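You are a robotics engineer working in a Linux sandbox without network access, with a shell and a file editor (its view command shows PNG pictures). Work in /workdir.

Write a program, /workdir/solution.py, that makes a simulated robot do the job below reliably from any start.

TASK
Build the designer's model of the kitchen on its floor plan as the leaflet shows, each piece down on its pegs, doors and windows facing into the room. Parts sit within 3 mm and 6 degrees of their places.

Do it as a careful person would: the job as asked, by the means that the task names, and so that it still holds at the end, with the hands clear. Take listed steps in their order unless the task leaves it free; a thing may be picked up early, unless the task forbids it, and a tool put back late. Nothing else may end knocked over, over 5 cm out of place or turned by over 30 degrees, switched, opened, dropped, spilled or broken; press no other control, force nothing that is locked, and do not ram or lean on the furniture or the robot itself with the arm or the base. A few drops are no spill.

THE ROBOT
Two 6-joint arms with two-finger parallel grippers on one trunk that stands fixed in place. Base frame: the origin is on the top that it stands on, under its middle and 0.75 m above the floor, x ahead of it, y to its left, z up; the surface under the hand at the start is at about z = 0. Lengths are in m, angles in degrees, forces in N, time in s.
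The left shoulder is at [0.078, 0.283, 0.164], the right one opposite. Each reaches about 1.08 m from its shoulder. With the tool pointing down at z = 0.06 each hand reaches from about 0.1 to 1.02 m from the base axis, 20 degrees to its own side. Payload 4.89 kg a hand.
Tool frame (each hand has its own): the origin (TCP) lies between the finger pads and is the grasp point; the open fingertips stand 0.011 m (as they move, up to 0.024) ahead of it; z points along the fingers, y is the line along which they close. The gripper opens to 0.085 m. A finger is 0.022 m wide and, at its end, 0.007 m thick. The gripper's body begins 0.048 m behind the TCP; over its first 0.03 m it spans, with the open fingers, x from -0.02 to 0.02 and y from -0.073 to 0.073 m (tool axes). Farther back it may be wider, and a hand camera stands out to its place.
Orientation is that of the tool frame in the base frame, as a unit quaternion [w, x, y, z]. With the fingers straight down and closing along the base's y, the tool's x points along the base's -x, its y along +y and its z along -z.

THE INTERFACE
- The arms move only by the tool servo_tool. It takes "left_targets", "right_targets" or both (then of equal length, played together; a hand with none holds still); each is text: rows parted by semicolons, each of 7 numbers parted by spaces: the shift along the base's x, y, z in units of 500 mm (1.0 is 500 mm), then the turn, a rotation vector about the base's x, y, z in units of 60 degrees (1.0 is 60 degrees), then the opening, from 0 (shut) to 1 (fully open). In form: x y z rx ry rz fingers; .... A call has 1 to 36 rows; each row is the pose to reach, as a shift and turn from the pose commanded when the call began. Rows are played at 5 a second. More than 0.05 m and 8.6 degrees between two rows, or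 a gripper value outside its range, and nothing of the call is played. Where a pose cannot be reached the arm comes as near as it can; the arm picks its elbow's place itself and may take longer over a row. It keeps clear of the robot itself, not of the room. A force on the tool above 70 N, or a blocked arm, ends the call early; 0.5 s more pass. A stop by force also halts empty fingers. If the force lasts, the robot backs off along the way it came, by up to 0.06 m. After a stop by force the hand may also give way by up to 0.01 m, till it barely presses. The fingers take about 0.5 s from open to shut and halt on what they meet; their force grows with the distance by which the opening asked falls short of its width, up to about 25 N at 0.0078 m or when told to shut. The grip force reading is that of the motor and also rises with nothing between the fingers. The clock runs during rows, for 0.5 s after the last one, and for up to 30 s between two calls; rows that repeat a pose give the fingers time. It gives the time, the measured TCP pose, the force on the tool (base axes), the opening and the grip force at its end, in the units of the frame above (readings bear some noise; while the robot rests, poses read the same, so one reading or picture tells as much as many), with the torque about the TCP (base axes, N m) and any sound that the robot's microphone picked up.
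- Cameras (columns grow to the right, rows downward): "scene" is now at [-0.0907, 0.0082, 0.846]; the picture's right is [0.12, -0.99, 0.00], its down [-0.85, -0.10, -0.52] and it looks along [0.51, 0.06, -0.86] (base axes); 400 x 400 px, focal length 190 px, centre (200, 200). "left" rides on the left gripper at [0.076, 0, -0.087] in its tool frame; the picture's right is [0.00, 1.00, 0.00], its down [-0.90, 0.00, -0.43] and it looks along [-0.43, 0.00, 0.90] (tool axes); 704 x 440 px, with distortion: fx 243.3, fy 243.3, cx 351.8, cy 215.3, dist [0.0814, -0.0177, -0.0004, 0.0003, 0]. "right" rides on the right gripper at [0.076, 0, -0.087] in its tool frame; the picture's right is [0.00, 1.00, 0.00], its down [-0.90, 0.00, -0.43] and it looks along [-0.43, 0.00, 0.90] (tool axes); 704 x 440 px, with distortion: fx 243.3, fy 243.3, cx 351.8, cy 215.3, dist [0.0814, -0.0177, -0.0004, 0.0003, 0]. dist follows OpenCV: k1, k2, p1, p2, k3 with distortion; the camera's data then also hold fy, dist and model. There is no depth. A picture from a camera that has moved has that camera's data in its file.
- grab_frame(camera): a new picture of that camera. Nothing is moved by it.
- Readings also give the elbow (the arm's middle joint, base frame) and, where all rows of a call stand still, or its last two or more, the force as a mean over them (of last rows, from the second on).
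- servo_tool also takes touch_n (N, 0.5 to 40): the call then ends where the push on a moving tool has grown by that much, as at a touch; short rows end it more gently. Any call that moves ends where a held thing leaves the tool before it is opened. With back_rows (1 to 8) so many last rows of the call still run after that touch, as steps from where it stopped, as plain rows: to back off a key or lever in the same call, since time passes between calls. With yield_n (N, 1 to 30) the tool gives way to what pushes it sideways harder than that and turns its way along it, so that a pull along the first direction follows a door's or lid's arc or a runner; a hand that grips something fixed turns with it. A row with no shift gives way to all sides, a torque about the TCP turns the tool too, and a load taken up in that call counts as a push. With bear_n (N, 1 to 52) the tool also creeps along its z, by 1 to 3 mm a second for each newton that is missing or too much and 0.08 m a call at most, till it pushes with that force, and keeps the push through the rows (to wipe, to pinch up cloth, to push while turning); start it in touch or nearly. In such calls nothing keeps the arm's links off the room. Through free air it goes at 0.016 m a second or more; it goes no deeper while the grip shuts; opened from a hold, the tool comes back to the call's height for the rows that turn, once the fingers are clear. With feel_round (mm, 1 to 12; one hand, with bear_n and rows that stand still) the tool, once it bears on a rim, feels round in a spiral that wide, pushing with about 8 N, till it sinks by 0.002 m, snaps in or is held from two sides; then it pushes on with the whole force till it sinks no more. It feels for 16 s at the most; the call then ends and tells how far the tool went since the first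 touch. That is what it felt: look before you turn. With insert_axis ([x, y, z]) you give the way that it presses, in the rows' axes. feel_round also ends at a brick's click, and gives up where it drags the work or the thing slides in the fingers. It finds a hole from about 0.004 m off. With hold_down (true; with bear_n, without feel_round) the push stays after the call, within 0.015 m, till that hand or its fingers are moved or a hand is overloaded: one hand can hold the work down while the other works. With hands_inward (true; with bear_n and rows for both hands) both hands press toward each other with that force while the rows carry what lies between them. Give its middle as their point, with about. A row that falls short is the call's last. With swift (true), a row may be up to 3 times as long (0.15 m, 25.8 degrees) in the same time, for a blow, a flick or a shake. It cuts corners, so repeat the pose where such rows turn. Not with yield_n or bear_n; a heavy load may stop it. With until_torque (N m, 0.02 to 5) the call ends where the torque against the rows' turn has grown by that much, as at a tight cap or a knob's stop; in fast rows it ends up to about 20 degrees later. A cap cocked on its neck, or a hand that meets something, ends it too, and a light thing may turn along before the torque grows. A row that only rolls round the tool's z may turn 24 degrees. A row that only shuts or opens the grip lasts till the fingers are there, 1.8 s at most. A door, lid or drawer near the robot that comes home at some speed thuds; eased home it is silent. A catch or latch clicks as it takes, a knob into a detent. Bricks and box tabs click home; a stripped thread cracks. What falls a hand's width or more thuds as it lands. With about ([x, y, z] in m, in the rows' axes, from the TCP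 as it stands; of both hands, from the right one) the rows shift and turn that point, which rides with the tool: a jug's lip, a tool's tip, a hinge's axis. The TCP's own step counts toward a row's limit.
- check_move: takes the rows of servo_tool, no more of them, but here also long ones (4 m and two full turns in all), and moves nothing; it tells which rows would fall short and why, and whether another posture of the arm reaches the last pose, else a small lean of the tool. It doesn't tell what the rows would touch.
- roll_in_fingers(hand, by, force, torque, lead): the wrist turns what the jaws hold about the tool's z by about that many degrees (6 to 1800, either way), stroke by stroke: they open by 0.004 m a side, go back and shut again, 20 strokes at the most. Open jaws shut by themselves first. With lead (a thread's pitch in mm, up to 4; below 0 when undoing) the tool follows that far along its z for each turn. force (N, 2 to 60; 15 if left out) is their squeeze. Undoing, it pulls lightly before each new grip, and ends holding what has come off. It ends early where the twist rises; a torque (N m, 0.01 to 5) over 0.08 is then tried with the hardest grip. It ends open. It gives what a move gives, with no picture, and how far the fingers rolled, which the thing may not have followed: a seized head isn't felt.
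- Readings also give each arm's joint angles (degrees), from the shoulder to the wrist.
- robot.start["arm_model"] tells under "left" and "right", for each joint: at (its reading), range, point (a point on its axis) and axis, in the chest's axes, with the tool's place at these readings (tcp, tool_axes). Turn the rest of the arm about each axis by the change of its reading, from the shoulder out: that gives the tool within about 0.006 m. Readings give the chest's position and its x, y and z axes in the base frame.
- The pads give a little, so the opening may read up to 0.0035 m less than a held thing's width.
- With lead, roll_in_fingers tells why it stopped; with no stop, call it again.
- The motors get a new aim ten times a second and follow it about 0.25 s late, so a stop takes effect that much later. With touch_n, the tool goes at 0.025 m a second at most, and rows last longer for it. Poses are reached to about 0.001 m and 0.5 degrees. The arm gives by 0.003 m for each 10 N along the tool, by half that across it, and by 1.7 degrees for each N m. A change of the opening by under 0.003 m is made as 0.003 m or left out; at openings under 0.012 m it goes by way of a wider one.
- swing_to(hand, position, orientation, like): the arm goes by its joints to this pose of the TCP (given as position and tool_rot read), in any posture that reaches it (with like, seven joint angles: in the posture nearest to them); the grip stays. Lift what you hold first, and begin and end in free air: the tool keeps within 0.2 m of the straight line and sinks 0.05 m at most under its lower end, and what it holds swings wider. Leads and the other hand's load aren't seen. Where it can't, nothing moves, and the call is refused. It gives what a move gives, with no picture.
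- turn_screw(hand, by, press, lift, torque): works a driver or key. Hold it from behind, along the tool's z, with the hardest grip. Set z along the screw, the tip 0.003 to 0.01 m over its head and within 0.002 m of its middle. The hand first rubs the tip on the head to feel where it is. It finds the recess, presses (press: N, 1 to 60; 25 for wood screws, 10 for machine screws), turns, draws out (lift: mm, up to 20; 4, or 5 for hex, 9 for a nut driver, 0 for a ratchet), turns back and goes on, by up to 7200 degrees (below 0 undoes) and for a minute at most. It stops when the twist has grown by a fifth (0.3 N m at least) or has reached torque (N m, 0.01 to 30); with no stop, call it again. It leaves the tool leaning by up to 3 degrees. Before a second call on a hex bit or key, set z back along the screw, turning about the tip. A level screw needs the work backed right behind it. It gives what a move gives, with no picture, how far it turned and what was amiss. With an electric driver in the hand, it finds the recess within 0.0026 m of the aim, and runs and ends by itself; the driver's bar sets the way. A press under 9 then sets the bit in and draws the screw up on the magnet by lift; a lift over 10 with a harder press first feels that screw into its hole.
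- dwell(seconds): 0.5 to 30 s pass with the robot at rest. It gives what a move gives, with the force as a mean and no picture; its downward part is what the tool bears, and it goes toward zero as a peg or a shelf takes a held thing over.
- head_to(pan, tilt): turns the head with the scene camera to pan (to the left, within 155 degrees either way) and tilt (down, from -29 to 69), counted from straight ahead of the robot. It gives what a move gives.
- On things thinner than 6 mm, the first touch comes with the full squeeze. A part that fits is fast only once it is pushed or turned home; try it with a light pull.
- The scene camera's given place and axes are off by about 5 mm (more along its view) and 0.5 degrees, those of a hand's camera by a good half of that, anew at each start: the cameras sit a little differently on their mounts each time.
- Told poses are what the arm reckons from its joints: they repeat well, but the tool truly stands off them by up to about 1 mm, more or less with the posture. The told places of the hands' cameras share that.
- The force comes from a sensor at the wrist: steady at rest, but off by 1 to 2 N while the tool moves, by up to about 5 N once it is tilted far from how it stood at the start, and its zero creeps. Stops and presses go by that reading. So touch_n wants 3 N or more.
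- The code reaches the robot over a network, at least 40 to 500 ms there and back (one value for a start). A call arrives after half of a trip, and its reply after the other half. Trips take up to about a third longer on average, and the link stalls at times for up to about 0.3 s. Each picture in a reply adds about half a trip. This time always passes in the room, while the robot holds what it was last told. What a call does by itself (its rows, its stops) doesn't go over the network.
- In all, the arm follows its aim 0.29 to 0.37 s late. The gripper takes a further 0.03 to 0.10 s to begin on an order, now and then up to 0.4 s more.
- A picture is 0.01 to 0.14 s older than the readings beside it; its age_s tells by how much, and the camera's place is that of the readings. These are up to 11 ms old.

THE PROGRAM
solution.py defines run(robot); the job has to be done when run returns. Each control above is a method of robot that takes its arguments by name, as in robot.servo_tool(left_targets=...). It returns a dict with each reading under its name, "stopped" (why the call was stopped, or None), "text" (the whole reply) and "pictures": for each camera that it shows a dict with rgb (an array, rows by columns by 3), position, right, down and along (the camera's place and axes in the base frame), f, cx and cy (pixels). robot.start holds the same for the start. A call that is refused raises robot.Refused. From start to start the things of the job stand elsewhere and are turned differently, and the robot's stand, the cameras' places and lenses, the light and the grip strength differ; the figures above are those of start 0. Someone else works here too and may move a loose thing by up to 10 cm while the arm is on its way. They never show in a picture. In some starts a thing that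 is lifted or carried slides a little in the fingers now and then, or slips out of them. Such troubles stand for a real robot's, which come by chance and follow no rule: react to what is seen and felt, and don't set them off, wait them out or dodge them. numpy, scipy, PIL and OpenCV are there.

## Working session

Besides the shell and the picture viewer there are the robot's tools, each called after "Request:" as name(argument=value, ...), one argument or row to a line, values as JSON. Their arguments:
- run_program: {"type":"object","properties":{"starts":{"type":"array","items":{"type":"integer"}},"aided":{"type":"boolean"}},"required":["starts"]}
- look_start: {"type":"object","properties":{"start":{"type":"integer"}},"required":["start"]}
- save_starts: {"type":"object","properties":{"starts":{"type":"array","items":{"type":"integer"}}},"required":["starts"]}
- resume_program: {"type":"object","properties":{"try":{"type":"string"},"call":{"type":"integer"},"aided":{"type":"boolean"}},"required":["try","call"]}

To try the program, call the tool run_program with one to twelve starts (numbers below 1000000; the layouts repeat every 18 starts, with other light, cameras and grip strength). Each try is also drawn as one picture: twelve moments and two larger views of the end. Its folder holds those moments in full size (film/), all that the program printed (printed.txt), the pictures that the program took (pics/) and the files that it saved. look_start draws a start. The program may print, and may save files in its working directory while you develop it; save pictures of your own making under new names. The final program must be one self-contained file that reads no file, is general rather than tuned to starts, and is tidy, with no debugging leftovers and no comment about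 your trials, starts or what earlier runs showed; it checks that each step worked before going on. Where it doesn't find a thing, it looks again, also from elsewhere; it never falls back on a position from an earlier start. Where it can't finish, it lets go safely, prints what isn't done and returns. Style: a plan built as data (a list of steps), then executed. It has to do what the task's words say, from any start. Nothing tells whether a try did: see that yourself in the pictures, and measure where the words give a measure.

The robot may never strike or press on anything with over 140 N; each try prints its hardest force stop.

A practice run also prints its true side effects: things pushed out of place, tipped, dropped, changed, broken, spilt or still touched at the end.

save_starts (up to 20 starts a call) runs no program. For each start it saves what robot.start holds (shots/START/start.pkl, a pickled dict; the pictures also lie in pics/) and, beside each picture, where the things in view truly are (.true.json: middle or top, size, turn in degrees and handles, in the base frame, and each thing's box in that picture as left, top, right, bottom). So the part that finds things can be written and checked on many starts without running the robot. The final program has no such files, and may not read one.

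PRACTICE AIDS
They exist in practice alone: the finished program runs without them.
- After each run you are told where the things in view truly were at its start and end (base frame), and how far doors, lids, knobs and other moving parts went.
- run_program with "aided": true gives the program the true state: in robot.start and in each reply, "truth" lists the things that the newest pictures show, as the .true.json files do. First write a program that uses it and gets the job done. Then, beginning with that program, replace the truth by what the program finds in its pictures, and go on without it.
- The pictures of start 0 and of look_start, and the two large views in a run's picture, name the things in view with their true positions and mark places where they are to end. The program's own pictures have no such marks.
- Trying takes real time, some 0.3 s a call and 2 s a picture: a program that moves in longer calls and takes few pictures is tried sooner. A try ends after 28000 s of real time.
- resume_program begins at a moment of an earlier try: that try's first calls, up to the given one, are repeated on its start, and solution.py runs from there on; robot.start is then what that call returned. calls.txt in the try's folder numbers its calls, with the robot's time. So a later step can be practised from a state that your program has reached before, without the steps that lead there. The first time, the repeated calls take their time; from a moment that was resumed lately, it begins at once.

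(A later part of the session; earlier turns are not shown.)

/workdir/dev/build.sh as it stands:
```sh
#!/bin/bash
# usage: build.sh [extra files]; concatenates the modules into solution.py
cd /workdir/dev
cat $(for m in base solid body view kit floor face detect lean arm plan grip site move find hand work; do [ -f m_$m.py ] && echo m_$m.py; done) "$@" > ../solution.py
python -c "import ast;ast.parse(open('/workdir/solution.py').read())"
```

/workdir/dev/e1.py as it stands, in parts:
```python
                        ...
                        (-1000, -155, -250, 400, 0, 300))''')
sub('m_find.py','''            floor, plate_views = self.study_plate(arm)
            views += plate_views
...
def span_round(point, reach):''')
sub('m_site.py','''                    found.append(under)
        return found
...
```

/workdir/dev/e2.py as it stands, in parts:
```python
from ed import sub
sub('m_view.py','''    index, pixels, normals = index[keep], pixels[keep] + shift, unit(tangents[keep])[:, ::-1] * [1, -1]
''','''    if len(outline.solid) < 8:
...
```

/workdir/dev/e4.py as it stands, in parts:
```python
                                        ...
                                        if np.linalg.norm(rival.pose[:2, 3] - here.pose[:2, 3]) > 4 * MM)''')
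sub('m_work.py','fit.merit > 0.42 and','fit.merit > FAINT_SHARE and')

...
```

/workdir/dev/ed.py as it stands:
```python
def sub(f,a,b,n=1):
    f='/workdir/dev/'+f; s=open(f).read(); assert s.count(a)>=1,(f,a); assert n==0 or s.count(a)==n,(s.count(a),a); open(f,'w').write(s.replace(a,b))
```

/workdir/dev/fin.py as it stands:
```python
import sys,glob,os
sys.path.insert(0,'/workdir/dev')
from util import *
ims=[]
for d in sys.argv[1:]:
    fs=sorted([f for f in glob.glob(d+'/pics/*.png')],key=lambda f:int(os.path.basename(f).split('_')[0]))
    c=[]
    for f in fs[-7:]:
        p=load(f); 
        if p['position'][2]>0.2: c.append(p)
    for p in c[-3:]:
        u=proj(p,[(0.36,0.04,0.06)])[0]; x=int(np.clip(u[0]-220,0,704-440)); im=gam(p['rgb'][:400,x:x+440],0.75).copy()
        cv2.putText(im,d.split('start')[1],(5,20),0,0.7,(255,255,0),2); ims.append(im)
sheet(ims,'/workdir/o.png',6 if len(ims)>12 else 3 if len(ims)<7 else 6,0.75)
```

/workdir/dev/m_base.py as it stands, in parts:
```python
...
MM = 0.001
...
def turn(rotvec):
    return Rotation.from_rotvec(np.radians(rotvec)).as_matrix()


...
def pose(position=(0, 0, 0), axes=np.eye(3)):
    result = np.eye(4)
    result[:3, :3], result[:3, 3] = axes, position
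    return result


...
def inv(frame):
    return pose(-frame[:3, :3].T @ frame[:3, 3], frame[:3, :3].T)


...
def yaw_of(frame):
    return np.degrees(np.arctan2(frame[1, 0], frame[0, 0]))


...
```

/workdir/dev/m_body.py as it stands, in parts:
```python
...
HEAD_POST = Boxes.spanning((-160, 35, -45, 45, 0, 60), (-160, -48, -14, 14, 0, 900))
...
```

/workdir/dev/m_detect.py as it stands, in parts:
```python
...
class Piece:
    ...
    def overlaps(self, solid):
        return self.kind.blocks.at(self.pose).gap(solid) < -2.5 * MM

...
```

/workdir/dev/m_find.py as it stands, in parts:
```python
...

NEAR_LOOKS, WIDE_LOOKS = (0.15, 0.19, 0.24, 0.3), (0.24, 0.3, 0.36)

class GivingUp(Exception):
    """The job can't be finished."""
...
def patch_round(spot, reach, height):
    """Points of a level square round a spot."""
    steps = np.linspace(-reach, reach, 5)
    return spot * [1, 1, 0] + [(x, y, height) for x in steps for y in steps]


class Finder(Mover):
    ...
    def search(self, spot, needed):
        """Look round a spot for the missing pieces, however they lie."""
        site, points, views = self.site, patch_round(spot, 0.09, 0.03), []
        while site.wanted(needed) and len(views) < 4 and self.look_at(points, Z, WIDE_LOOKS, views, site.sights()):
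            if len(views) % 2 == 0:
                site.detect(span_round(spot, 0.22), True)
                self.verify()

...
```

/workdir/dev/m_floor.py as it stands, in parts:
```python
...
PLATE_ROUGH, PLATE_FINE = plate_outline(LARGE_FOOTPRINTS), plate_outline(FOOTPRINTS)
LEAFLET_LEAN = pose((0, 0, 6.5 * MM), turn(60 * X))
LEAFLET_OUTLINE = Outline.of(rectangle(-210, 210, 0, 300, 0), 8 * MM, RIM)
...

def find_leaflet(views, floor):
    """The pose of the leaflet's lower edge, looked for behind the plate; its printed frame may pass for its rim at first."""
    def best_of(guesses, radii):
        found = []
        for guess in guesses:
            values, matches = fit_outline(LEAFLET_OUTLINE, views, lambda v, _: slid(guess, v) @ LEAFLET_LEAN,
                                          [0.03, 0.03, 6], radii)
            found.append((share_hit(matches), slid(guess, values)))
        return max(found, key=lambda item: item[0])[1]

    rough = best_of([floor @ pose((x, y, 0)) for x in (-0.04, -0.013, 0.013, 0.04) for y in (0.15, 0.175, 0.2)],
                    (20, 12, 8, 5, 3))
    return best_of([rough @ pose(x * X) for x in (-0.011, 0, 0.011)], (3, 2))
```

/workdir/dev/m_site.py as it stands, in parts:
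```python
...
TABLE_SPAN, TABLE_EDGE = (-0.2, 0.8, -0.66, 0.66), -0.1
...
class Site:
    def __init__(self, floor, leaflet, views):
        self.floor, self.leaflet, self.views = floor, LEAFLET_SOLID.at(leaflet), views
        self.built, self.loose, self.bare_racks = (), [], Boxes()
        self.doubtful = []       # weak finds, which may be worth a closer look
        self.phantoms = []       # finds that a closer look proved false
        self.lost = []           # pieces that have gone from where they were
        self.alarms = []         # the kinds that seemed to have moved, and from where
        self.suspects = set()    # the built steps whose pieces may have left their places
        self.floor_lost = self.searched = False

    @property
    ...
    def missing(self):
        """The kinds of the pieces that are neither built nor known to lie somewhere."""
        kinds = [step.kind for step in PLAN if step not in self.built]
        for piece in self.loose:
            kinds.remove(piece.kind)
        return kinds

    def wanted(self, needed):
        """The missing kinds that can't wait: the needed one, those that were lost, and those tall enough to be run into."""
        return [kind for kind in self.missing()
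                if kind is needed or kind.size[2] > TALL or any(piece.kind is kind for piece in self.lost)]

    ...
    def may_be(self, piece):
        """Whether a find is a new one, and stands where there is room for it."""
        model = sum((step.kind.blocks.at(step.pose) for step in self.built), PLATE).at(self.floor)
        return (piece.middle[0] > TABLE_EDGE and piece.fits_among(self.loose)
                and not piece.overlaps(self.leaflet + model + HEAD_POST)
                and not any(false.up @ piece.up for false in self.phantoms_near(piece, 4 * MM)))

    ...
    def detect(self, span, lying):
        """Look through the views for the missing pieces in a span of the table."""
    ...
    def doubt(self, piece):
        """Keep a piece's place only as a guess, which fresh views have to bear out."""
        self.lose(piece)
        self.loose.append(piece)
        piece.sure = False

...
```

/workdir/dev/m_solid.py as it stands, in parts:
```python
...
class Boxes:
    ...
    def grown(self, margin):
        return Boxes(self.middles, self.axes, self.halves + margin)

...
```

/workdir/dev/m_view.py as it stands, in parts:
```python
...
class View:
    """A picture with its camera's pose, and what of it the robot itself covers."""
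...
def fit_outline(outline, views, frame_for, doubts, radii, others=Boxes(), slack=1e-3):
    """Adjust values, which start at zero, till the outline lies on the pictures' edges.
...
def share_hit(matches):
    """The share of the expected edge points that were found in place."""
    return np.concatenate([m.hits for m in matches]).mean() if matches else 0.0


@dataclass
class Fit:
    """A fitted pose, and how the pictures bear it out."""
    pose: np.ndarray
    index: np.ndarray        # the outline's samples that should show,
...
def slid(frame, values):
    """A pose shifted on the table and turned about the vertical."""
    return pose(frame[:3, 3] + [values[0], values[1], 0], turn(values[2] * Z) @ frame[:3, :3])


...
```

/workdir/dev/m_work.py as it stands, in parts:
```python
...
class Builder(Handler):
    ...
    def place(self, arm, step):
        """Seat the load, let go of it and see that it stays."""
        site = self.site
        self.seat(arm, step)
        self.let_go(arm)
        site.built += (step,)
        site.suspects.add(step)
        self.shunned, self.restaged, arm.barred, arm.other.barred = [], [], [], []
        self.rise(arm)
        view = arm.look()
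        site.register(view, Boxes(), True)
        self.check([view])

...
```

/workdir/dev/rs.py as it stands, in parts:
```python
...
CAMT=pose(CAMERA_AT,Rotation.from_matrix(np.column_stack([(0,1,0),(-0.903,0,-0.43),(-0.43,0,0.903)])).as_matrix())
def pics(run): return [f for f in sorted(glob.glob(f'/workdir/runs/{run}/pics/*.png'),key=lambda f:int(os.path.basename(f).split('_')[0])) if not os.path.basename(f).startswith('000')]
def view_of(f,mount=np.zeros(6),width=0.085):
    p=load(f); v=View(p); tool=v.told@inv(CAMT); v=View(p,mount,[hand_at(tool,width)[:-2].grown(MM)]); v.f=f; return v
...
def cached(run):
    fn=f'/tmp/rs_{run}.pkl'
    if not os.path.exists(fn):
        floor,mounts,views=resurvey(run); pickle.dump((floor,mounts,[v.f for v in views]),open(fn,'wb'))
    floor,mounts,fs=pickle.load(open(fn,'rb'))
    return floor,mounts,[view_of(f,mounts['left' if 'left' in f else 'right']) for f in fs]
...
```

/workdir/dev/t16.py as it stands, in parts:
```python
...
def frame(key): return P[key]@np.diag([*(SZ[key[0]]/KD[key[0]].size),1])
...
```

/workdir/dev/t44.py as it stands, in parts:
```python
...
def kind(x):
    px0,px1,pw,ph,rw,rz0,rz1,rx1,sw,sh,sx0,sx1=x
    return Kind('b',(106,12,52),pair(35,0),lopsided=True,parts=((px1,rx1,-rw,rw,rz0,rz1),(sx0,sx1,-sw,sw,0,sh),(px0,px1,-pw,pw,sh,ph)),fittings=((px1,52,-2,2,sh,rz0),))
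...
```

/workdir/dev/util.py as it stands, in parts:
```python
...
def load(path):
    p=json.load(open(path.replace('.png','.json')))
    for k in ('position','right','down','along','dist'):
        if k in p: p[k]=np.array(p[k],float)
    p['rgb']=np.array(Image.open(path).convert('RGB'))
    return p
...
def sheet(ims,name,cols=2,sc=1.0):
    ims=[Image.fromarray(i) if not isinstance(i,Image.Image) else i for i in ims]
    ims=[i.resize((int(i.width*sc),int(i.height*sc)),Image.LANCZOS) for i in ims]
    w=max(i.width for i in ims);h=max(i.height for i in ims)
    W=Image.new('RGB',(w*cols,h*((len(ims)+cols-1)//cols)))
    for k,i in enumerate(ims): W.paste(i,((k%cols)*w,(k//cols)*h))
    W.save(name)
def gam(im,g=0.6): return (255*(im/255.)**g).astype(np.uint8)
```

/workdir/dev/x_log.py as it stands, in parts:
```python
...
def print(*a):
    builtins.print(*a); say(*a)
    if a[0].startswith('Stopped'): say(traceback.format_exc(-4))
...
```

View /workdir/o.png

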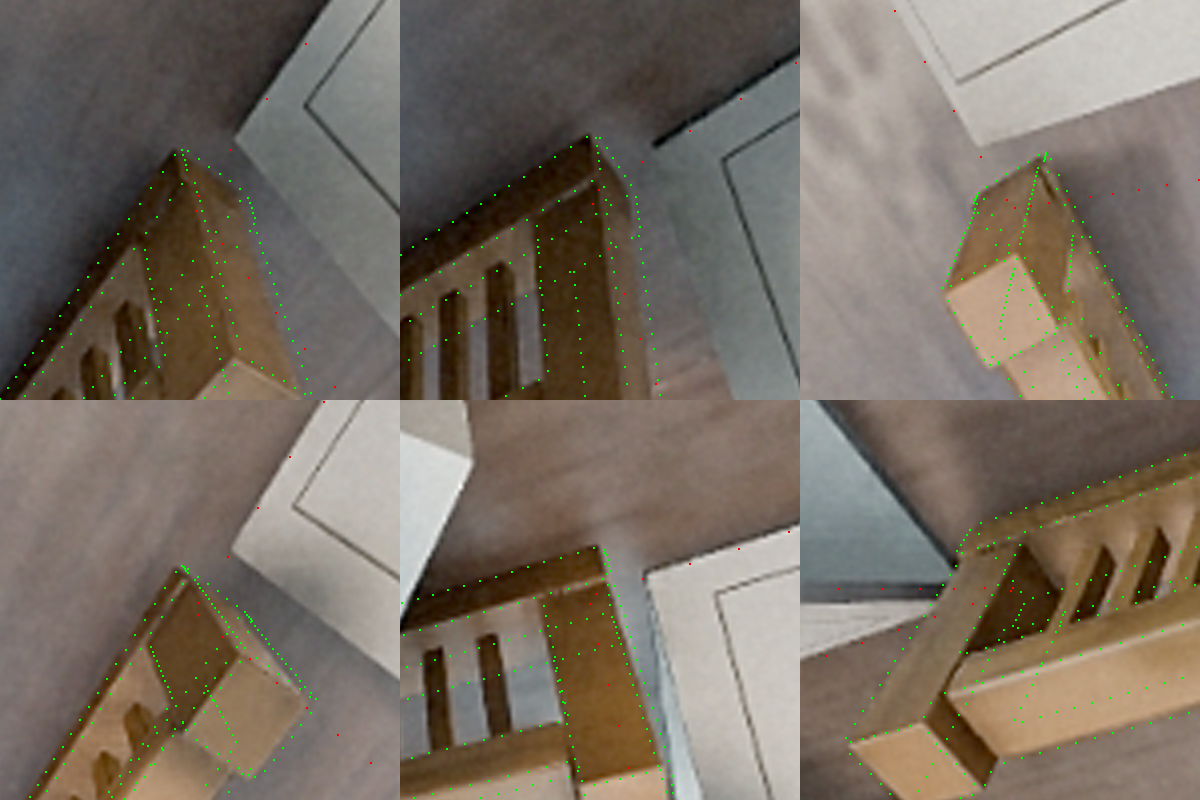

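```bash
cd /workdir; export OMP_NUM_THREADS=1 OPENBLAS_NUM_THREADS=1
cat > dev/a2.py <<'EOF'
from rs import *
def logged(run):
    if not os.path.exists(f'/workdir/runs/{run}/log.pkl'): return cached(run)
    e=next(e for e in pickle.load(open(f'/workdir/runs/{run}/log.pkl','rb')) if e[0]!='pic')[1]; fs=pics(run)
    mounts={s:e['arms'][s]['mount'] for s in ('left','right')}
    return e['floor'],mounts,[view_of(fs[k],mounts['left' if 'left' in fs[k] else 'right']) for k in e['views']]
RUNS=['043_start300']+[d.split('/')[-2] for d in sorted(glob.glob('/workdir/runs/0[34]*/log.pkl'))[-22:]]
if __name__=='__main__':
  for run in RUNS[int(sys.argv[1])::2]:
    floor,mounts,views=logged(run); L=find_leaflet(views,floor); out=[]
    for x in (-0.011,0,0.011):
        g=L@pose(x*X); values,ms=fit_outline(LEAFLET_OUTLINE,views,lambda v,_:slid(g,v)@LEAFLET_LEAN,[0.03,0.03,6],(3,2))
        idx=np.concatenate([m.index for m in ms]); mi=np.concatenate([m.misses for m in ms]); st=np.concatenate([m.strength for m in ms]); co=-np.concatenate([m.blur[:,1] for m in ms])
        P=LEAFLET_OUTLINE.points[idx]; sides=[P[:,0]<-0.2099,P[:,0]>0.2099]
        out.append('%.2f c%.2f s%.1f'%(share_hit(ms),co.mean(),st.mean())+(' m'+'/'.join('%.1f'%np.median(mi[s]) for s in sides) if x==0 else ''))
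    print(run,L[:2,3].round(4),'%.1f'%yaw_of(L),' | '.join(out),flush=True)
EOF
(python dev/a2.py 0 > /tmp/a.txt 2>&1 &) ; python dev/a2.py 1 > /tmp/b.txt 2>&1; sleep 6; cat /tmp/a.txt /tmp/b.txt
```

```text
043_start300 [0.5203 0.0299] -90.0 0.82 c0.63 s38.1 | 0.83 c0.48 s30.9 m0.0/0.9 | 0.66 c0.50 s29.8
037_start109 [0.5194 0.0393] -89.8 0.70 c0.44 s20.0 | 0.76 c0.57 s25.1 m1.3/0.0 | 0.74 c0.45 s20.6
037_start116 [0.5088 0.0529] -89.6 0.73 c0.45 s20.1 | 0.82 c0.56 s26.6 m-0.0/0.1 | 0.78 c0.44 s22.0
037_start120 [0.5204 0.0401] -90.2 0.74 c0.50 s29.0 | 0.86 c0.63 s36.8 m0.1/-0.0 | 0.81 c0.48 s30.1
038_start202 [0.5202 0.04  ] -90.1 0.76 c0.45 s23.1 | 0.85 c0.62 s30.5 m-0.1/-0.3 | 0.81 c0.45 s23.8
038_start204 [ 0.5194 -0.0099] -90.0 0.81 c0.50 s20.7 | 0.83 c0.63 s24.9 m1.2/0.0 | 0.79 c0.49 s20.5
039_start207 [0.5196 0.0406] -90.0 0.74 c0.48 s26.3 | 0.83 c0.61 s32.4 m0.6/-0.0 | 0.79 c0.48 s26.7
039_start211 [ 0.5113 -0.0508] -88.1 0.80 c0.45 s22.1 | 0.84 c0.59 s27.6 m-0.5/-0.0 | 0.77 c0.43 s22.2
039_start213 [0.5124 0.0488] -90.3 0.76 c0.44 s21.3 | 0.85 c0.58 s28.5 m0.9/-0.1 | 0.80 c0.44 s22.1
040_start215 [0.52   0.0397] -90.1 0.75 c0.48 s26.6 | 0.85 c0.61 s32.6 m0.1/0.0 | 0.82 c0.48 s28.0
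040_start219 [0.5207 0.0405] -90.0 0.76 c0.44 s27.5 | 0.82 c0.56 s34.3 m1.5/0.1 | 0.81 c0.46 s28.6
040_start231 [0.5118 0.0496] -90.2 0.76 c0.44 s21.0 | 0.86 c0.59 s27.5 m0.7/-0.0 | 0.78 c0.44 s21.6
037_start108 [0.5105 0.041 ] -87.7 0.77 c0.45 s28.5 | 0.83 c0.57 s35.7 m-0.2/0.0 | 0.78 c0.44 s29.2
037_start111 [0.5201 0.0392] -90.0 0.76 c0.44 s25.2 | 0.83 c0.57 s31.6 m1.8/-0.0 | 0.81 c0.45 s26.1
037_start119 [ 0.4203 -0.0594] -90.0 0.74 c0.39 s22.4 | 0.82 c0.53 s28.5 m0.2/-0.2 | 0.69 c0.40 s21.6
038_start200 [0.5204 0.0397] -89.8 0.66 c0.47 s21.9 | 0.71 c0.62 s28.5 m-0.4/-0.2 | 0.72 c0.47 s22.4
038_start203 [ 0.5194 -0.0483] -90.4 0.49 c0.43 s20.6 | 0.64 c0.43 s21.7 m0.8/-0.1 | 0.61 c0.59 s28.0
039_start205 [0.5203 0.0404] -90.1 0.74 c0.42 s20.7 | 0.84 c0.55 s26.9 m0.2/0.0 | 0.81 c0.42 s21.9
039_start208 [ 0.5207 -0.0601] -90.0 0.82 c0.42 s28.7 | 0.88 c0.58 s36.7 m-0.1/-0.1 | 0.78 c0.42 s27.3
039_start212 [0.5198 0.04  ] -90.0 0.76 c0.45 s21.3 | 0.84 c0.59 s27.4 m0.1/-0.1 | 0.81 c0.45 s22.4
040_start214 [0.5196 0.0405] -90.2 0.75 c0.44 s22.2 | 0.83 c0.60 s29.8 m1.1/-0.4 | 0.80 c0.45 s22.4
040_start217 [0.5201 0.0403] -90.2 0.73 c0.43 s23.8 | 0.81 c0.56 s30.8 m1.4/0.0 | 0.80 c0.43 s24.6
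040_start225 [0.521  0.0401] -90.0 0.76 c0.48 s26.9 | 0.85 c0.61 s33.3 m0.7/0.0 | 0.81 c0.49 s27.6
```

```bash
cd /workdir/dev; export OMP_NUM_THREADS=1 OPENBLAS_NUM_THREADS=1
python - <<'EOF'
from ed import sub
s=open('m_floor.py').read()
a=s.index('def find_leaflet(')
s=s[:a]+'''def find_leaflet(views, floor):
    """The pose of the leaflet's lower edge, looked for behind the plate; its rim is a stronger edge than its printed frame."""
    def best_of(guesses, radii, rate):
        found = []
        for guess in guesses:
            values, matches = fit_outline(LEAFLET_OUTLINE, views, lambda v, _: slid(guess, v) @ LEAFLET_LEAN,
                                          [0.03, 0.03, 6], radii)
            found.append((rate(matches), slid(guess, values)))
        return max(found, key=lambda item: item[0])[1]

    rough = best_of([floor @ pose((x, y, 0)) for x in (-0.04, -0.013, 0.013, 0.04) for y in (0.15, 0.175, 0.2)],
                    (20, 12, 8, 5, 3), share_hit)
    return best_of([rough @ pose(side * LEAFLET_MARGIN * X) for side in (-1, 0, 1)], (3, 2), mean_strength)
'''
s=s.replace('LEAFLET_LEAN = pose((0, 0, 6.5 * MM), turn(60 * X))','LEAFLET_LEAN, LEAFLET_MARGIN = pose((0, 0, 6.5 * MM), turn(60 * X)), 11 * MM')
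open('m_floor.py','w').write(s)
sub('m_view.py','''if matches else 0.0

''','''if matches else 0.0


def mean_strength(matches):
    return np.concatenate([m.strength for m in matches]).mean() if matches else 0.0

''')
sub('m_site.py','''        """Whether a find is a new one, and stands where there is room for it."""
''','''        """Whether a find is a new one, and stands where there is room for it; the leaflet's ends are taken with doubt."""
        leaflet = self.leaflet.grown(-LEAFLET_MARGIN * X)
''')
sub('m_site.py','piece.overlaps(self.leaflet + model + HEAD_POST)','piece.overlaps(leaflet + model + HEAD_POST)')
sub('m_site.py','''        self.floor_lost = self.searched = False
''','''        self.searches = 0        # how many spots have been searched since a piece was last built in
        self.floor_lost = self.searched = False
''')
sub('m_find.py','NEAR_LOOKS, WIDE_LOOKS = (0.15, 0.19, 0.24, 0.3), (0.24, 0.3, 0.36)','NEAR_LOOKS, WIDE_LOOKS, MOST_SEARCHES = (0.15, 0.19, 0.24, 0.3), (0.24, 0.3, 0.36), 30')
sub('m_find.py','''        site, points, views = self.site, patch_round(spot, 0.09, 0.03), []
''','''        site, points, views = self.site, patch_round(spot, 0.09, 0.03), []
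        site.searches += 1
        if site.searches > MOST_SEARCHES:
            raise GivingUp(f"the {site.wanted(needed)[0].name} can't be found")
''')
sub('m_work.py','''        site.built += (step,)
''','''        site.built, site.searches = site.built + (step,), 0
''')
EOF
cd /workdir; dev/build.sh
cat > dev/a3.py <<'EOF'
from a2 import *
for run in sys.argv[1:]:
    t0=time.time(); floor,mounts,views=logged(run); L=find_leaflet(views,floor); site=Site(floor,L,views); print(run,L[:2,3].round(4),flush=True)
    if '300' in run:
        site.detect(TABLE_SPAN,False); print([k.name for k in site.missing()],[(p.kind.name[:5],int(100*p.share)) for p in site.loose],time.time()-t0)
EOF
(python dev/a3.py 038_start203 038_start200 > /tmp/a.txt 2>&1; python dev/fin.py runs/043_start306 >> /tmp/a.txt 2>&1 ) & python dev/a3.py 043_start300; wait; cat /tmp/a.txt
```

```text
043_start300 [0.5203 0.0411]
[] [('arch', 96), ('pantr', 96), ('patio', 96), ('drawe', 96), ('pantr', 96), ('beadb', 94), ('windo', 94), ('islan', 93), ('hutch', 93), ('knee ', 91), ('china', 91), ('balus', 91), ('sink ', 90), ('islan', 90), ('fridg', 90), ('micro', 90), ('crown', 88), ('fridg', 87), ('pedal', 86), ('sink ', 81)] 127.35341334342957
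038_start203 [ 0.5193 -0.0589]
038_start200 [0.5204 0.0397]
```

View /workdir/o.png

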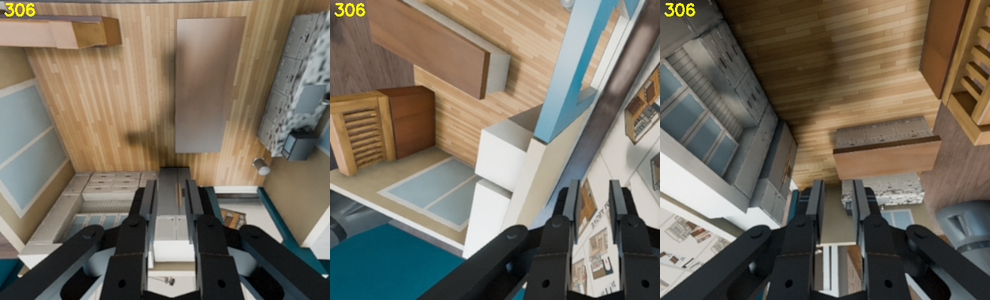

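```bash
cd /workdir; mkdir -p dev/old/v044; cp dev/m_*.py dev/old/v044/; dev/build.sh; md5sum solution.py
```

```text
e93446e9bc4c395acdea03880246102c  solution.py
```

Request:
run_program(
  starts=[318,314,317,311],
)

```text
start 318: the program ran to its end; ended at 2215 s after 976 calls; force stops 1, the hardest at 70 N; side effects: none; picture: runs/044_start318/film.png
truly, at the start (base frame, m): model floor middle [0.346, 0.054, 0.013], turned -88.0 degrees; model drawer chest middle [0.456, -0.232, 0.028], turned 49.0 degrees; model beadboard niche middle [0.338, -0.202, 0.017], turned -69.0 degrees; model china cupboard middle [0.326, -0.283, 0.024], turned 177.0 degrees; model pantry middle [0.507, -0.32, 0.066], turned 78.0 degrees; model pantry middle [0.254, -0.182, 0.066], turned -88.0 degrees; model crown molding middle [0.199, -0.28, 0.006], turned 3.0 degrees; model fridge middle [0.595, 0.313, 0.052], turned 88.0 degrees; model fridge cupboard middle [0.529, 0.362, 0.016], turned 6.0 degrees; model island base middle [0.332, 0.348, 0.025], turned -172.0 degrees; model island top middle [0.236, 0.333, 0.005], turned 2.0 degrees; model sink unit middle [0.459, 0.325, 0.024], turned 177.0 degrees; model sink counter middle [0.395, 0.33, 0.012], turned -179.0 degrees; model hutch wall middle [0.339, 0.499, 0.078], turned 3.0 degrees; model arch middle [0.341, 0.449, 0.078], turned 3.0 degrees; model patio door wall middle [0.377, -0.384, 0.071], turned -93.0 degrees
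truly, at the end (base frame, m): model floor middle [0.346, 0.054, 0.013], turned -88.0 degrees; model drawer chest middle [0.444, -0.032, 0.048], turned -88.0 degrees; model beadboard niche middle [0.451, -0.032, 0.087], turned -88.0 degrees; model china cupboard middle [0.449, -0.032, 0.121], turned -88.0 degrees; model pantry middle [0.445, -0.087, 0.086], turned -89.0 degrees; model pantry middle [0.442, 0.022, 0.086], turned -88.0 degrees; model crown molding middle [0.444, -0.032, 0.151], turned -88.0 degrees; model fridge middle [0.436, 0.063, 0.072], turned -88.0 degrees; model fridge cupboard middle [0.436, 0.063, 0.134], turned -88.0 degrees; model island base middle [0.29, 0.085, 0.045], turned -88.0 degrees; model island top middle [0.29, 0.085, 0.068], turned 92.0 degrees; model sink unit middle [0.291, 0.193, 0.044], turned -88.0 degrees; model sink counter middle [0.291, 0.193, 0.073], turned -88.0 degrees; model hutch wall middle [0.467, -0.002, 0.09], turned -88.0 degrees; model arch middle [0.462, 0.171, 0.09], turned -88.0 degrees; model patio door wall middle [0.344, -0.112, 0.083], turned -88.0 degrees
Trouble: the island base isn't where it was.
Trouble: the island top isn't where it was.
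The kitchen is built.

start 314: the program ran to its end; ended at 2233 s after 954 calls; force stops 0; side effects: none; picture: runs/044_start314/film.png
truly, at the start (base frame, m): model floor middle [0.358, 0.049, 0.013], turned -90.0 degrees; model drawer chest middle [0.345, -0.193, 0.028], turned -69.0 degrees; model beadboard niche middle [0.361, -0.323, 0.017], turned 1.0 degrees; model china cupboard middle [0.41, -0.21, 0.024], turned -95.0 degrees; model pantry middle [0.634, -0.202, 0.066], turned -104.0 degrees; model pantry middle [0.499, -0.367, 0.066], turned -159.0 degrees; model crown molding middle [0.135, -0.2, 0.006], turned 120.0 degrees; model fridge middle [0.532, 0.329, 0.052], turned -8.0 degrees; model fridge cupboard middle [0.534, 0.459, 0.016], turned -168.0 degrees; model island base middle [0.32, 0.33, 0.025], turned -178.0 degrees; model sink unit middle [0.461, 0.334, 0.024], turned -178.0 degrees; model sink counter middle [0.394, 0.324, 0.012], turned 174.0 degrees; model microwave middle [0.561, -0.401, 0.009], turned 24.0 degrees; model pedal bin middle [0.428, -0.329, 0.012], turned 112.0 degrees; model hutch wall middle [0.319, 0.539, 0.078], turned -5.0 degrees; model patio door wall middle [0.334, -0.401, 0.071], turned -89.0 degrees
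truly, at the end (base frame, m): model floor middle [0.359, 0.05, 0.013], turned -90.0 degrees; model drawer chest middle [0.454, -0.04, 0.048], turned -91.0 degrees; model beadboard niche middle [0.461, -0.04, 0.087], turned -91.0 degrees; model china cupboard middle [0.459, -0.04, 0.121], turned -90.0 degrees; model pantry middle [0.454, 0.014, 0.086], turned -90.0 degrees; model pantry middle [0.453, -0.095, 0.086], turned -90.0 degrees; model crown molding middle [0.453, -0.04, 0.151], turned -90.0 degrees; model fridge middle [0.45, 0.055, 0.072], turned -90.0 degrees; model fridge cupboard middle [0.45, 0.055, 0.134], turned -90.0 degrees; model island base middle [0.304, 0.083, 0.045], turned -90.0 degrees; model island top middle [0.303, 0.083, 0.068], turned -90.0 degrees; model sink unit middle [0.308, 0.191, 0.044], turned -90.0 degrees; model sink counter middle [0.308, 0.191, 0.073], turned -90.0 degrees; model microwave middle [0.356, 0.192, 0.08], turned -90.0 degrees; model hutch wall middle [0.477, -0.011, 0.09], turned -90.0 degrees; model arch middle [0.479, 0.162, 0.09], turned -90.0 degrees
Trouble: the china cupboard has left the fingers.
Trouble: the sink unit isn't where it was.
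Trouble: the window wall has left the fingers.
The kitchen is built.

start 317: the program ran to its end; ended at 2766 s after 1052 calls; force stops 0; side effects: none; picture: runs/044_start317/film.png
truly, at the start (base frame, m): model floor middle [0.263, -0.071, 0.013], turned -93.0 degrees; model drawer chest middle [0.191, -0.321, 0.028], turned -88.0 degrees; model beadboard niche middle [0.243, -0.317, 0.017], turned -90.0 degrees; model china cupboard middle [0.307, -0.332, 0.024], turned -76.0 degrees; model pantry middle [0.453, -0.437, 0.066], turned -180.0 degrees; model crown molding middle [-0.04, -0.299, 0.006], turned -22.0 degrees; model fridge middle [0.502, 0.301, 0.052], turned -101.0 degrees; model fridge cupboard middle [0.492, 0.206, 0.016], turned -165.0 degrees; model island base middle [0.233, 0.222, 0.025], turned 180.0 degrees; model island top middle [0.099, 0.264, 0.005], turned 8.0 degrees; model sink unit middle [0.371, 0.22, 0.024], turned 172.0 degrees; model sink counter middle [0.297, 0.221, 0.012], turned -179.0 degrees; model hutch wall middle [0.305, 0.418, 0.078], turned 4.0 degrees; model arch middle [0.308, 0.368, 0.078], turned 4.0 degrees; model patio door wall middle [0.315, -0.505, 0.071], turned -90.0 degrees; model window wall middle [0.314, -0.555, 0.063], turned -90.0 degrees
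truly, at the end (base frame, m): model floor middle [0.263, -0.071, 0.013], turned -93.0 degrees; model drawer chest middle [0.354, -0.164, 0.048], turned -93.0 degrees; model beadboard niche middle [0.361, -0.165, 0.087], turned -93.0 degrees; model china cupboard middle [0.359, -0.165, 0.121], turned -93.0 degrees; model pantry middle [0.352, -0.219, 0.086], turned -94.0 degrees; model pantry middle [0.356, -0.11, 0.086], turned -93.0 degrees; model crown molding middle [0.354, -0.164, 0.151], turned -92.0 degrees; model fridge middle [0.354, -0.069, 0.072], turned -93.0 degrees; model fridge cupboard middle [0.354, -0.069, 0.134], turned -93.0 degrees; model island base middle [0.209, -0.035, 0.045], turned -93.0 degrees; model island top middle [0.21, -0.035, 0.068], turned -92.0 degrees; model sink unit middle [0.218, 0.072, 0.044], turned -93.0 degrees; model sink counter middle [0.218, 0.072, 0.073], turned -93.0 degrees; model microwave middle [0.266, 0.072, 0.08], turned -93.0 degrees; model pedal bin middle [0.331, 0.066, 0.032], turned 12.0 degrees; model hutch wall middle [0.379, -0.136, 0.09], turned -92.0 degrees
Trouble: the left arm fell short.
Trouble: the island top has left the fingers.
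The kitchen is built.

start 311: the program ran to its end; ended at 2313 s after 884 calls; force stops 0; side effects: none; picture: runs/044_start311/film.png
truly, at the start (base frame, m): model floor middle [0.36, -0.049, 0.013], turned -85.0 degrees; model drawer chest middle [0.17, -0.291, 0.028], turned -136.0 degrees; model beadboard niche middle [0.347, -0.347, 0.017], turned 104.0 degrees; model china cupboard middle [0.407, -0.332, 0.024], turned -87.0 degrees; model pantry middle [0.61, -0.353, 0.066], turned -110.0 degrees; model crown molding middle [0.232, -0.414, 0.006], turned 2.0 degrees; model fridge middle [0.555, 0.314, 0.052], turned -69.0 degrees; model fridge cupboard middle [0.54, 0.226, 0.016], turned 150.0 degrees; model island base middle [0.333, 0.241, 0.025], turned -180.0 degrees; model island top middle [0.253, 0.234, 0.005], turned 8.0 degrees; model sink unit middle [0.472, 0.235, 0.024], turned 178.0 degrees; model sink counter middle [0.412, 0.223, 0.012], turned 179.0 degrees; model pedal bin middle [0.657, -0.349, 0.012], turned 96.0 degrees; model hutch wall middle [0.334, 0.398, 0.078], turned 5.0 degrees; model arch middle [0.338, 0.349, 0.078], turned 5.0 degrees; model patio door wall middle [0.373, -0.478, 0.071], turned -90.0 degrees
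truly, at the end (base frame, m): model floor middle [0.36, -0.049, 0.013], turned -85.0 degrees; model drawer chest middle [0.462, -0.13, 0.048], turned -85.0 degrees; model beadboard niche middle [0.47, -0.13, 0.087], turned -85.0 degrees; model china cupboard middle [0.468, -0.13, 0.121], turned -86.0 degrees; model pantry middle [0.458, -0.076, 0.086], turned -85.0 degrees; model pantry middle [0.467, -0.184, 0.086], turned -86.0 degrees; model crown molding middle [0.462, -0.13, 0.151], turned -85.0 degrees; model fridge middle [0.45, -0.036, 0.072], turned -86.0 degrees; model fridge cupboard middle [0.45, -0.036, 0.134], turned -85.0 degrees; model island base middle [0.302, -0.021, 0.045], turned -85.0 degrees; model island top middle [0.303, -0.021, 0.068], turned -85.0 degrees; model sink unit middle [0.298, 0.087, 0.044], turned -85.0 degrees; model sink counter middle [0.298, 0.087, 0.073], turned -85.0 degrees; model pedal bin middle [0.41, 0.096, 0.032], turned 160.0 degrees; model hutch wall middle [0.484, -0.098, 0.09], turned -85.0 degrees; model arch middle [0.47, 0.074, 0.09], turned -86.0 degrees
The kitchen is built.
```

```bash
cd /workdir; grep -v -E "^[0-9]+ [0-9.]+ s (servo_tool|grab_frame|check_move)$" runs/044_start318/calls.txt | cut -c1-220; tail -8 runs/044_start318/calls.txt; cat runs/044_start318/printed.txt; python dev/fin.py runs/044_start*
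```

```text
969 2197.0 s servo_tool
970 2198.5 s servo_tool
971 2198.6 s grab_frame
972 2203.1 s servo_tool
973 2205.0 s servo_tool
974 2205.1 s grab_frame
975 2209.6 s servo_tool
976 2214.6 s servo_tool
Trouble: the island base isn't where it was.
Trouble: the island top isn't where it was.
The kitchen is built.
```

View /workdir/o.png

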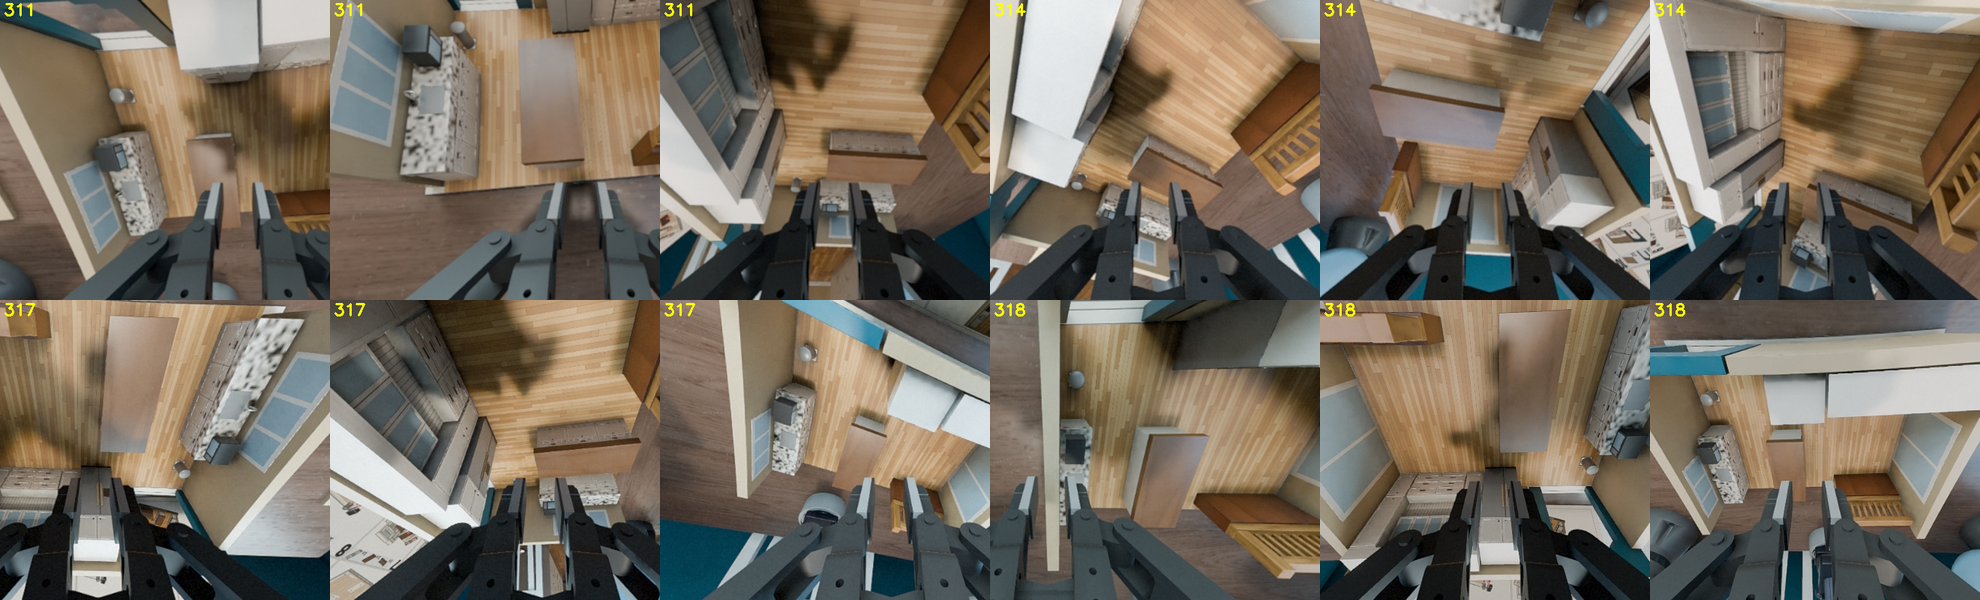

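View /workdir/runs/044_start318/film.png

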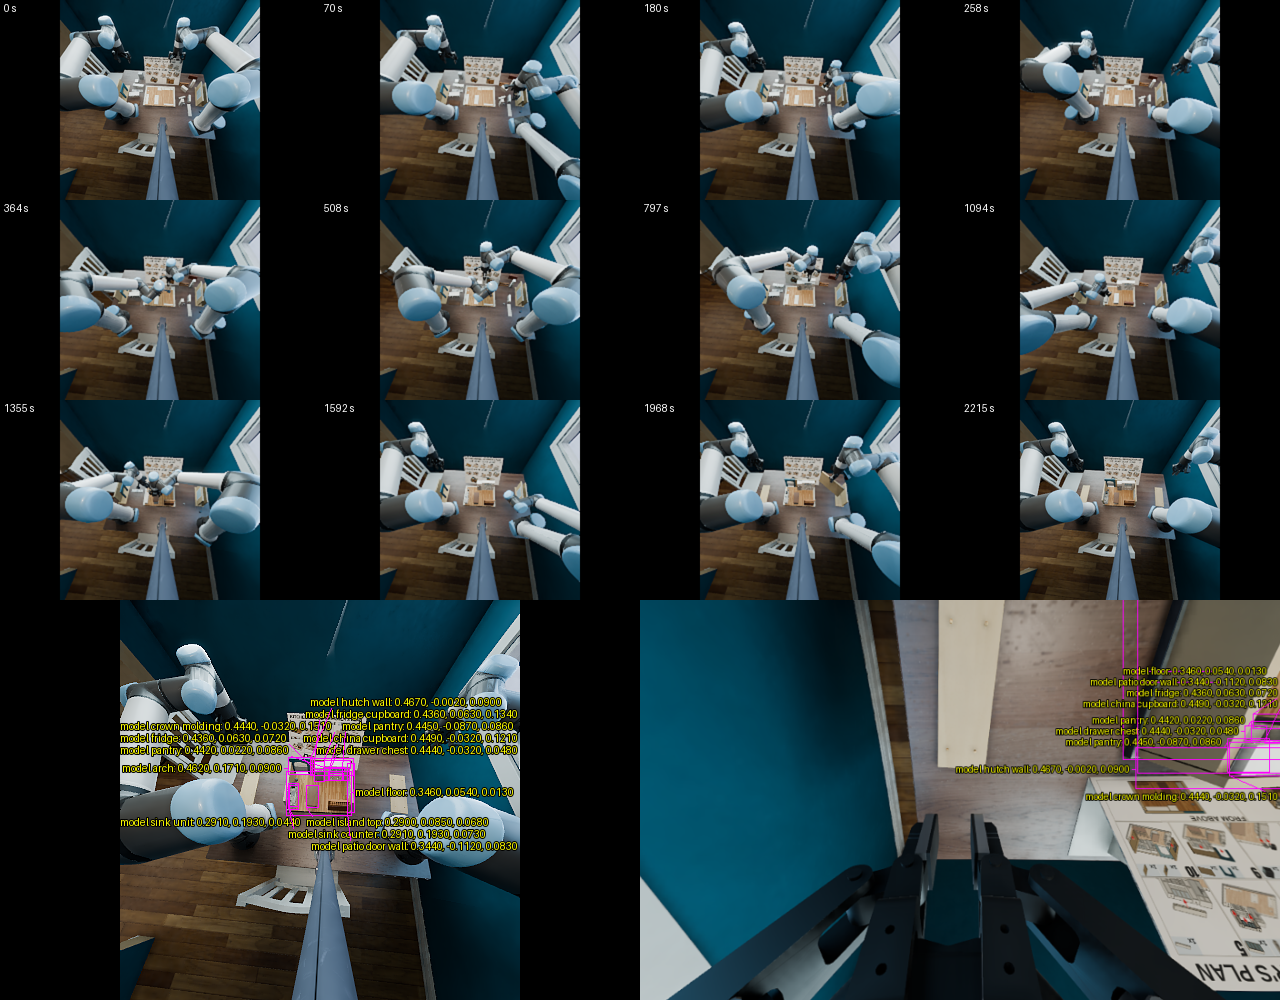

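```bash
cd /workdir; ls runs/044_start318/film; for s in 311 314 317; do tail -5 runs/044_start$s/calls.txt | tr '\n' ';'; echo; done; tail -22 runs/044_start318/calls.txt | tr '\n' ';'; cat > dev/a4.py <<'EOF'
from rs import *
fs=pics('044_start318')[-4:]
for f in fs:
    v=View(load(f)); t=v.told@inv(CAMT); print(f[-14:],t[:3,3].round(3),t[:3,2].round(2),t[:3,0].round(2))
sheet([gam(load(f)['rgb'],0.7) for f in fs],'/workdir/o.png',2,0.9)
EOF
python dev/a4.py
```

```text
00_0s.png
01_70s.png
02_180s.png
03_258s.png
04_364s.png
05_508s.png
06_797s.png
07_1094s.png
08_1355s.png
09_1592s.png
10_1968s.png
11_2215s.png
880 2301.7 s servo_tool;881 2303.2 s servo_tool;882 2303.6 s grab_frame;883 2308.4 s servo_tool;884 2313.2 s servo_tool;
950 2223.2 s servo_tool;951 2224.9 s servo_tool;952 2225.0 s grab_frame;953 2228.1 s servo_tool;954 2232.6 s servo_tool;
1048 2731.6 s servo_tool;1049 2736.8 s servo_tool;1050 2737.0 s grab_frame;1051 2763.0 s servo_tool;1052 2765.5 s servo_tool;
955 2165.9 s servo_tool;956 2166.0 s grab_frame;957 2166.6 s grab_frame;958 2169.1 s servo_tool;959 2171.1 s servo_tool;960 2171.1 s grab_frame;961 2174.8 s servo_tool;962 2179.9 s servo_tool;963 2181.4 s servo_tool;964 2183.4 s servo_tool;965 2187.7 s servo_tool;966 2188.8 s servo_tool;967 2188.9 s grab_frame;968 2191.5 s servo_tool;969 2197.0 s servo_tool;970 2198.5 s servo_tool;971 2198.6 s grab_frame;972 2203.1 s servo_tool;973 2205.0 s servo_tool;974 2205.1 s grab_frame;975 2209.6 s servo_tool;976 2214.6 s servo_tool;1018_right.png [0.336 0.218 0.17 ] [-0.    0.01 -1.  ] [ 1.    0.03 -0.  ]
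/1026_left.png [0.323 0.054 0.19 ] [ 0.17 -0.   -0.99] [-0.99 -0.   -0.17]
/1030_left.png [0.399 0.054 0.243] [-0.17 -0.   -0.99] [ 0.99 -0.   -0.17]
/1033_left.png [0.188 0.09  0.117] [ 0.33 -0.28 -0.9 ] [ 0.48  0.87 -0.09]
```

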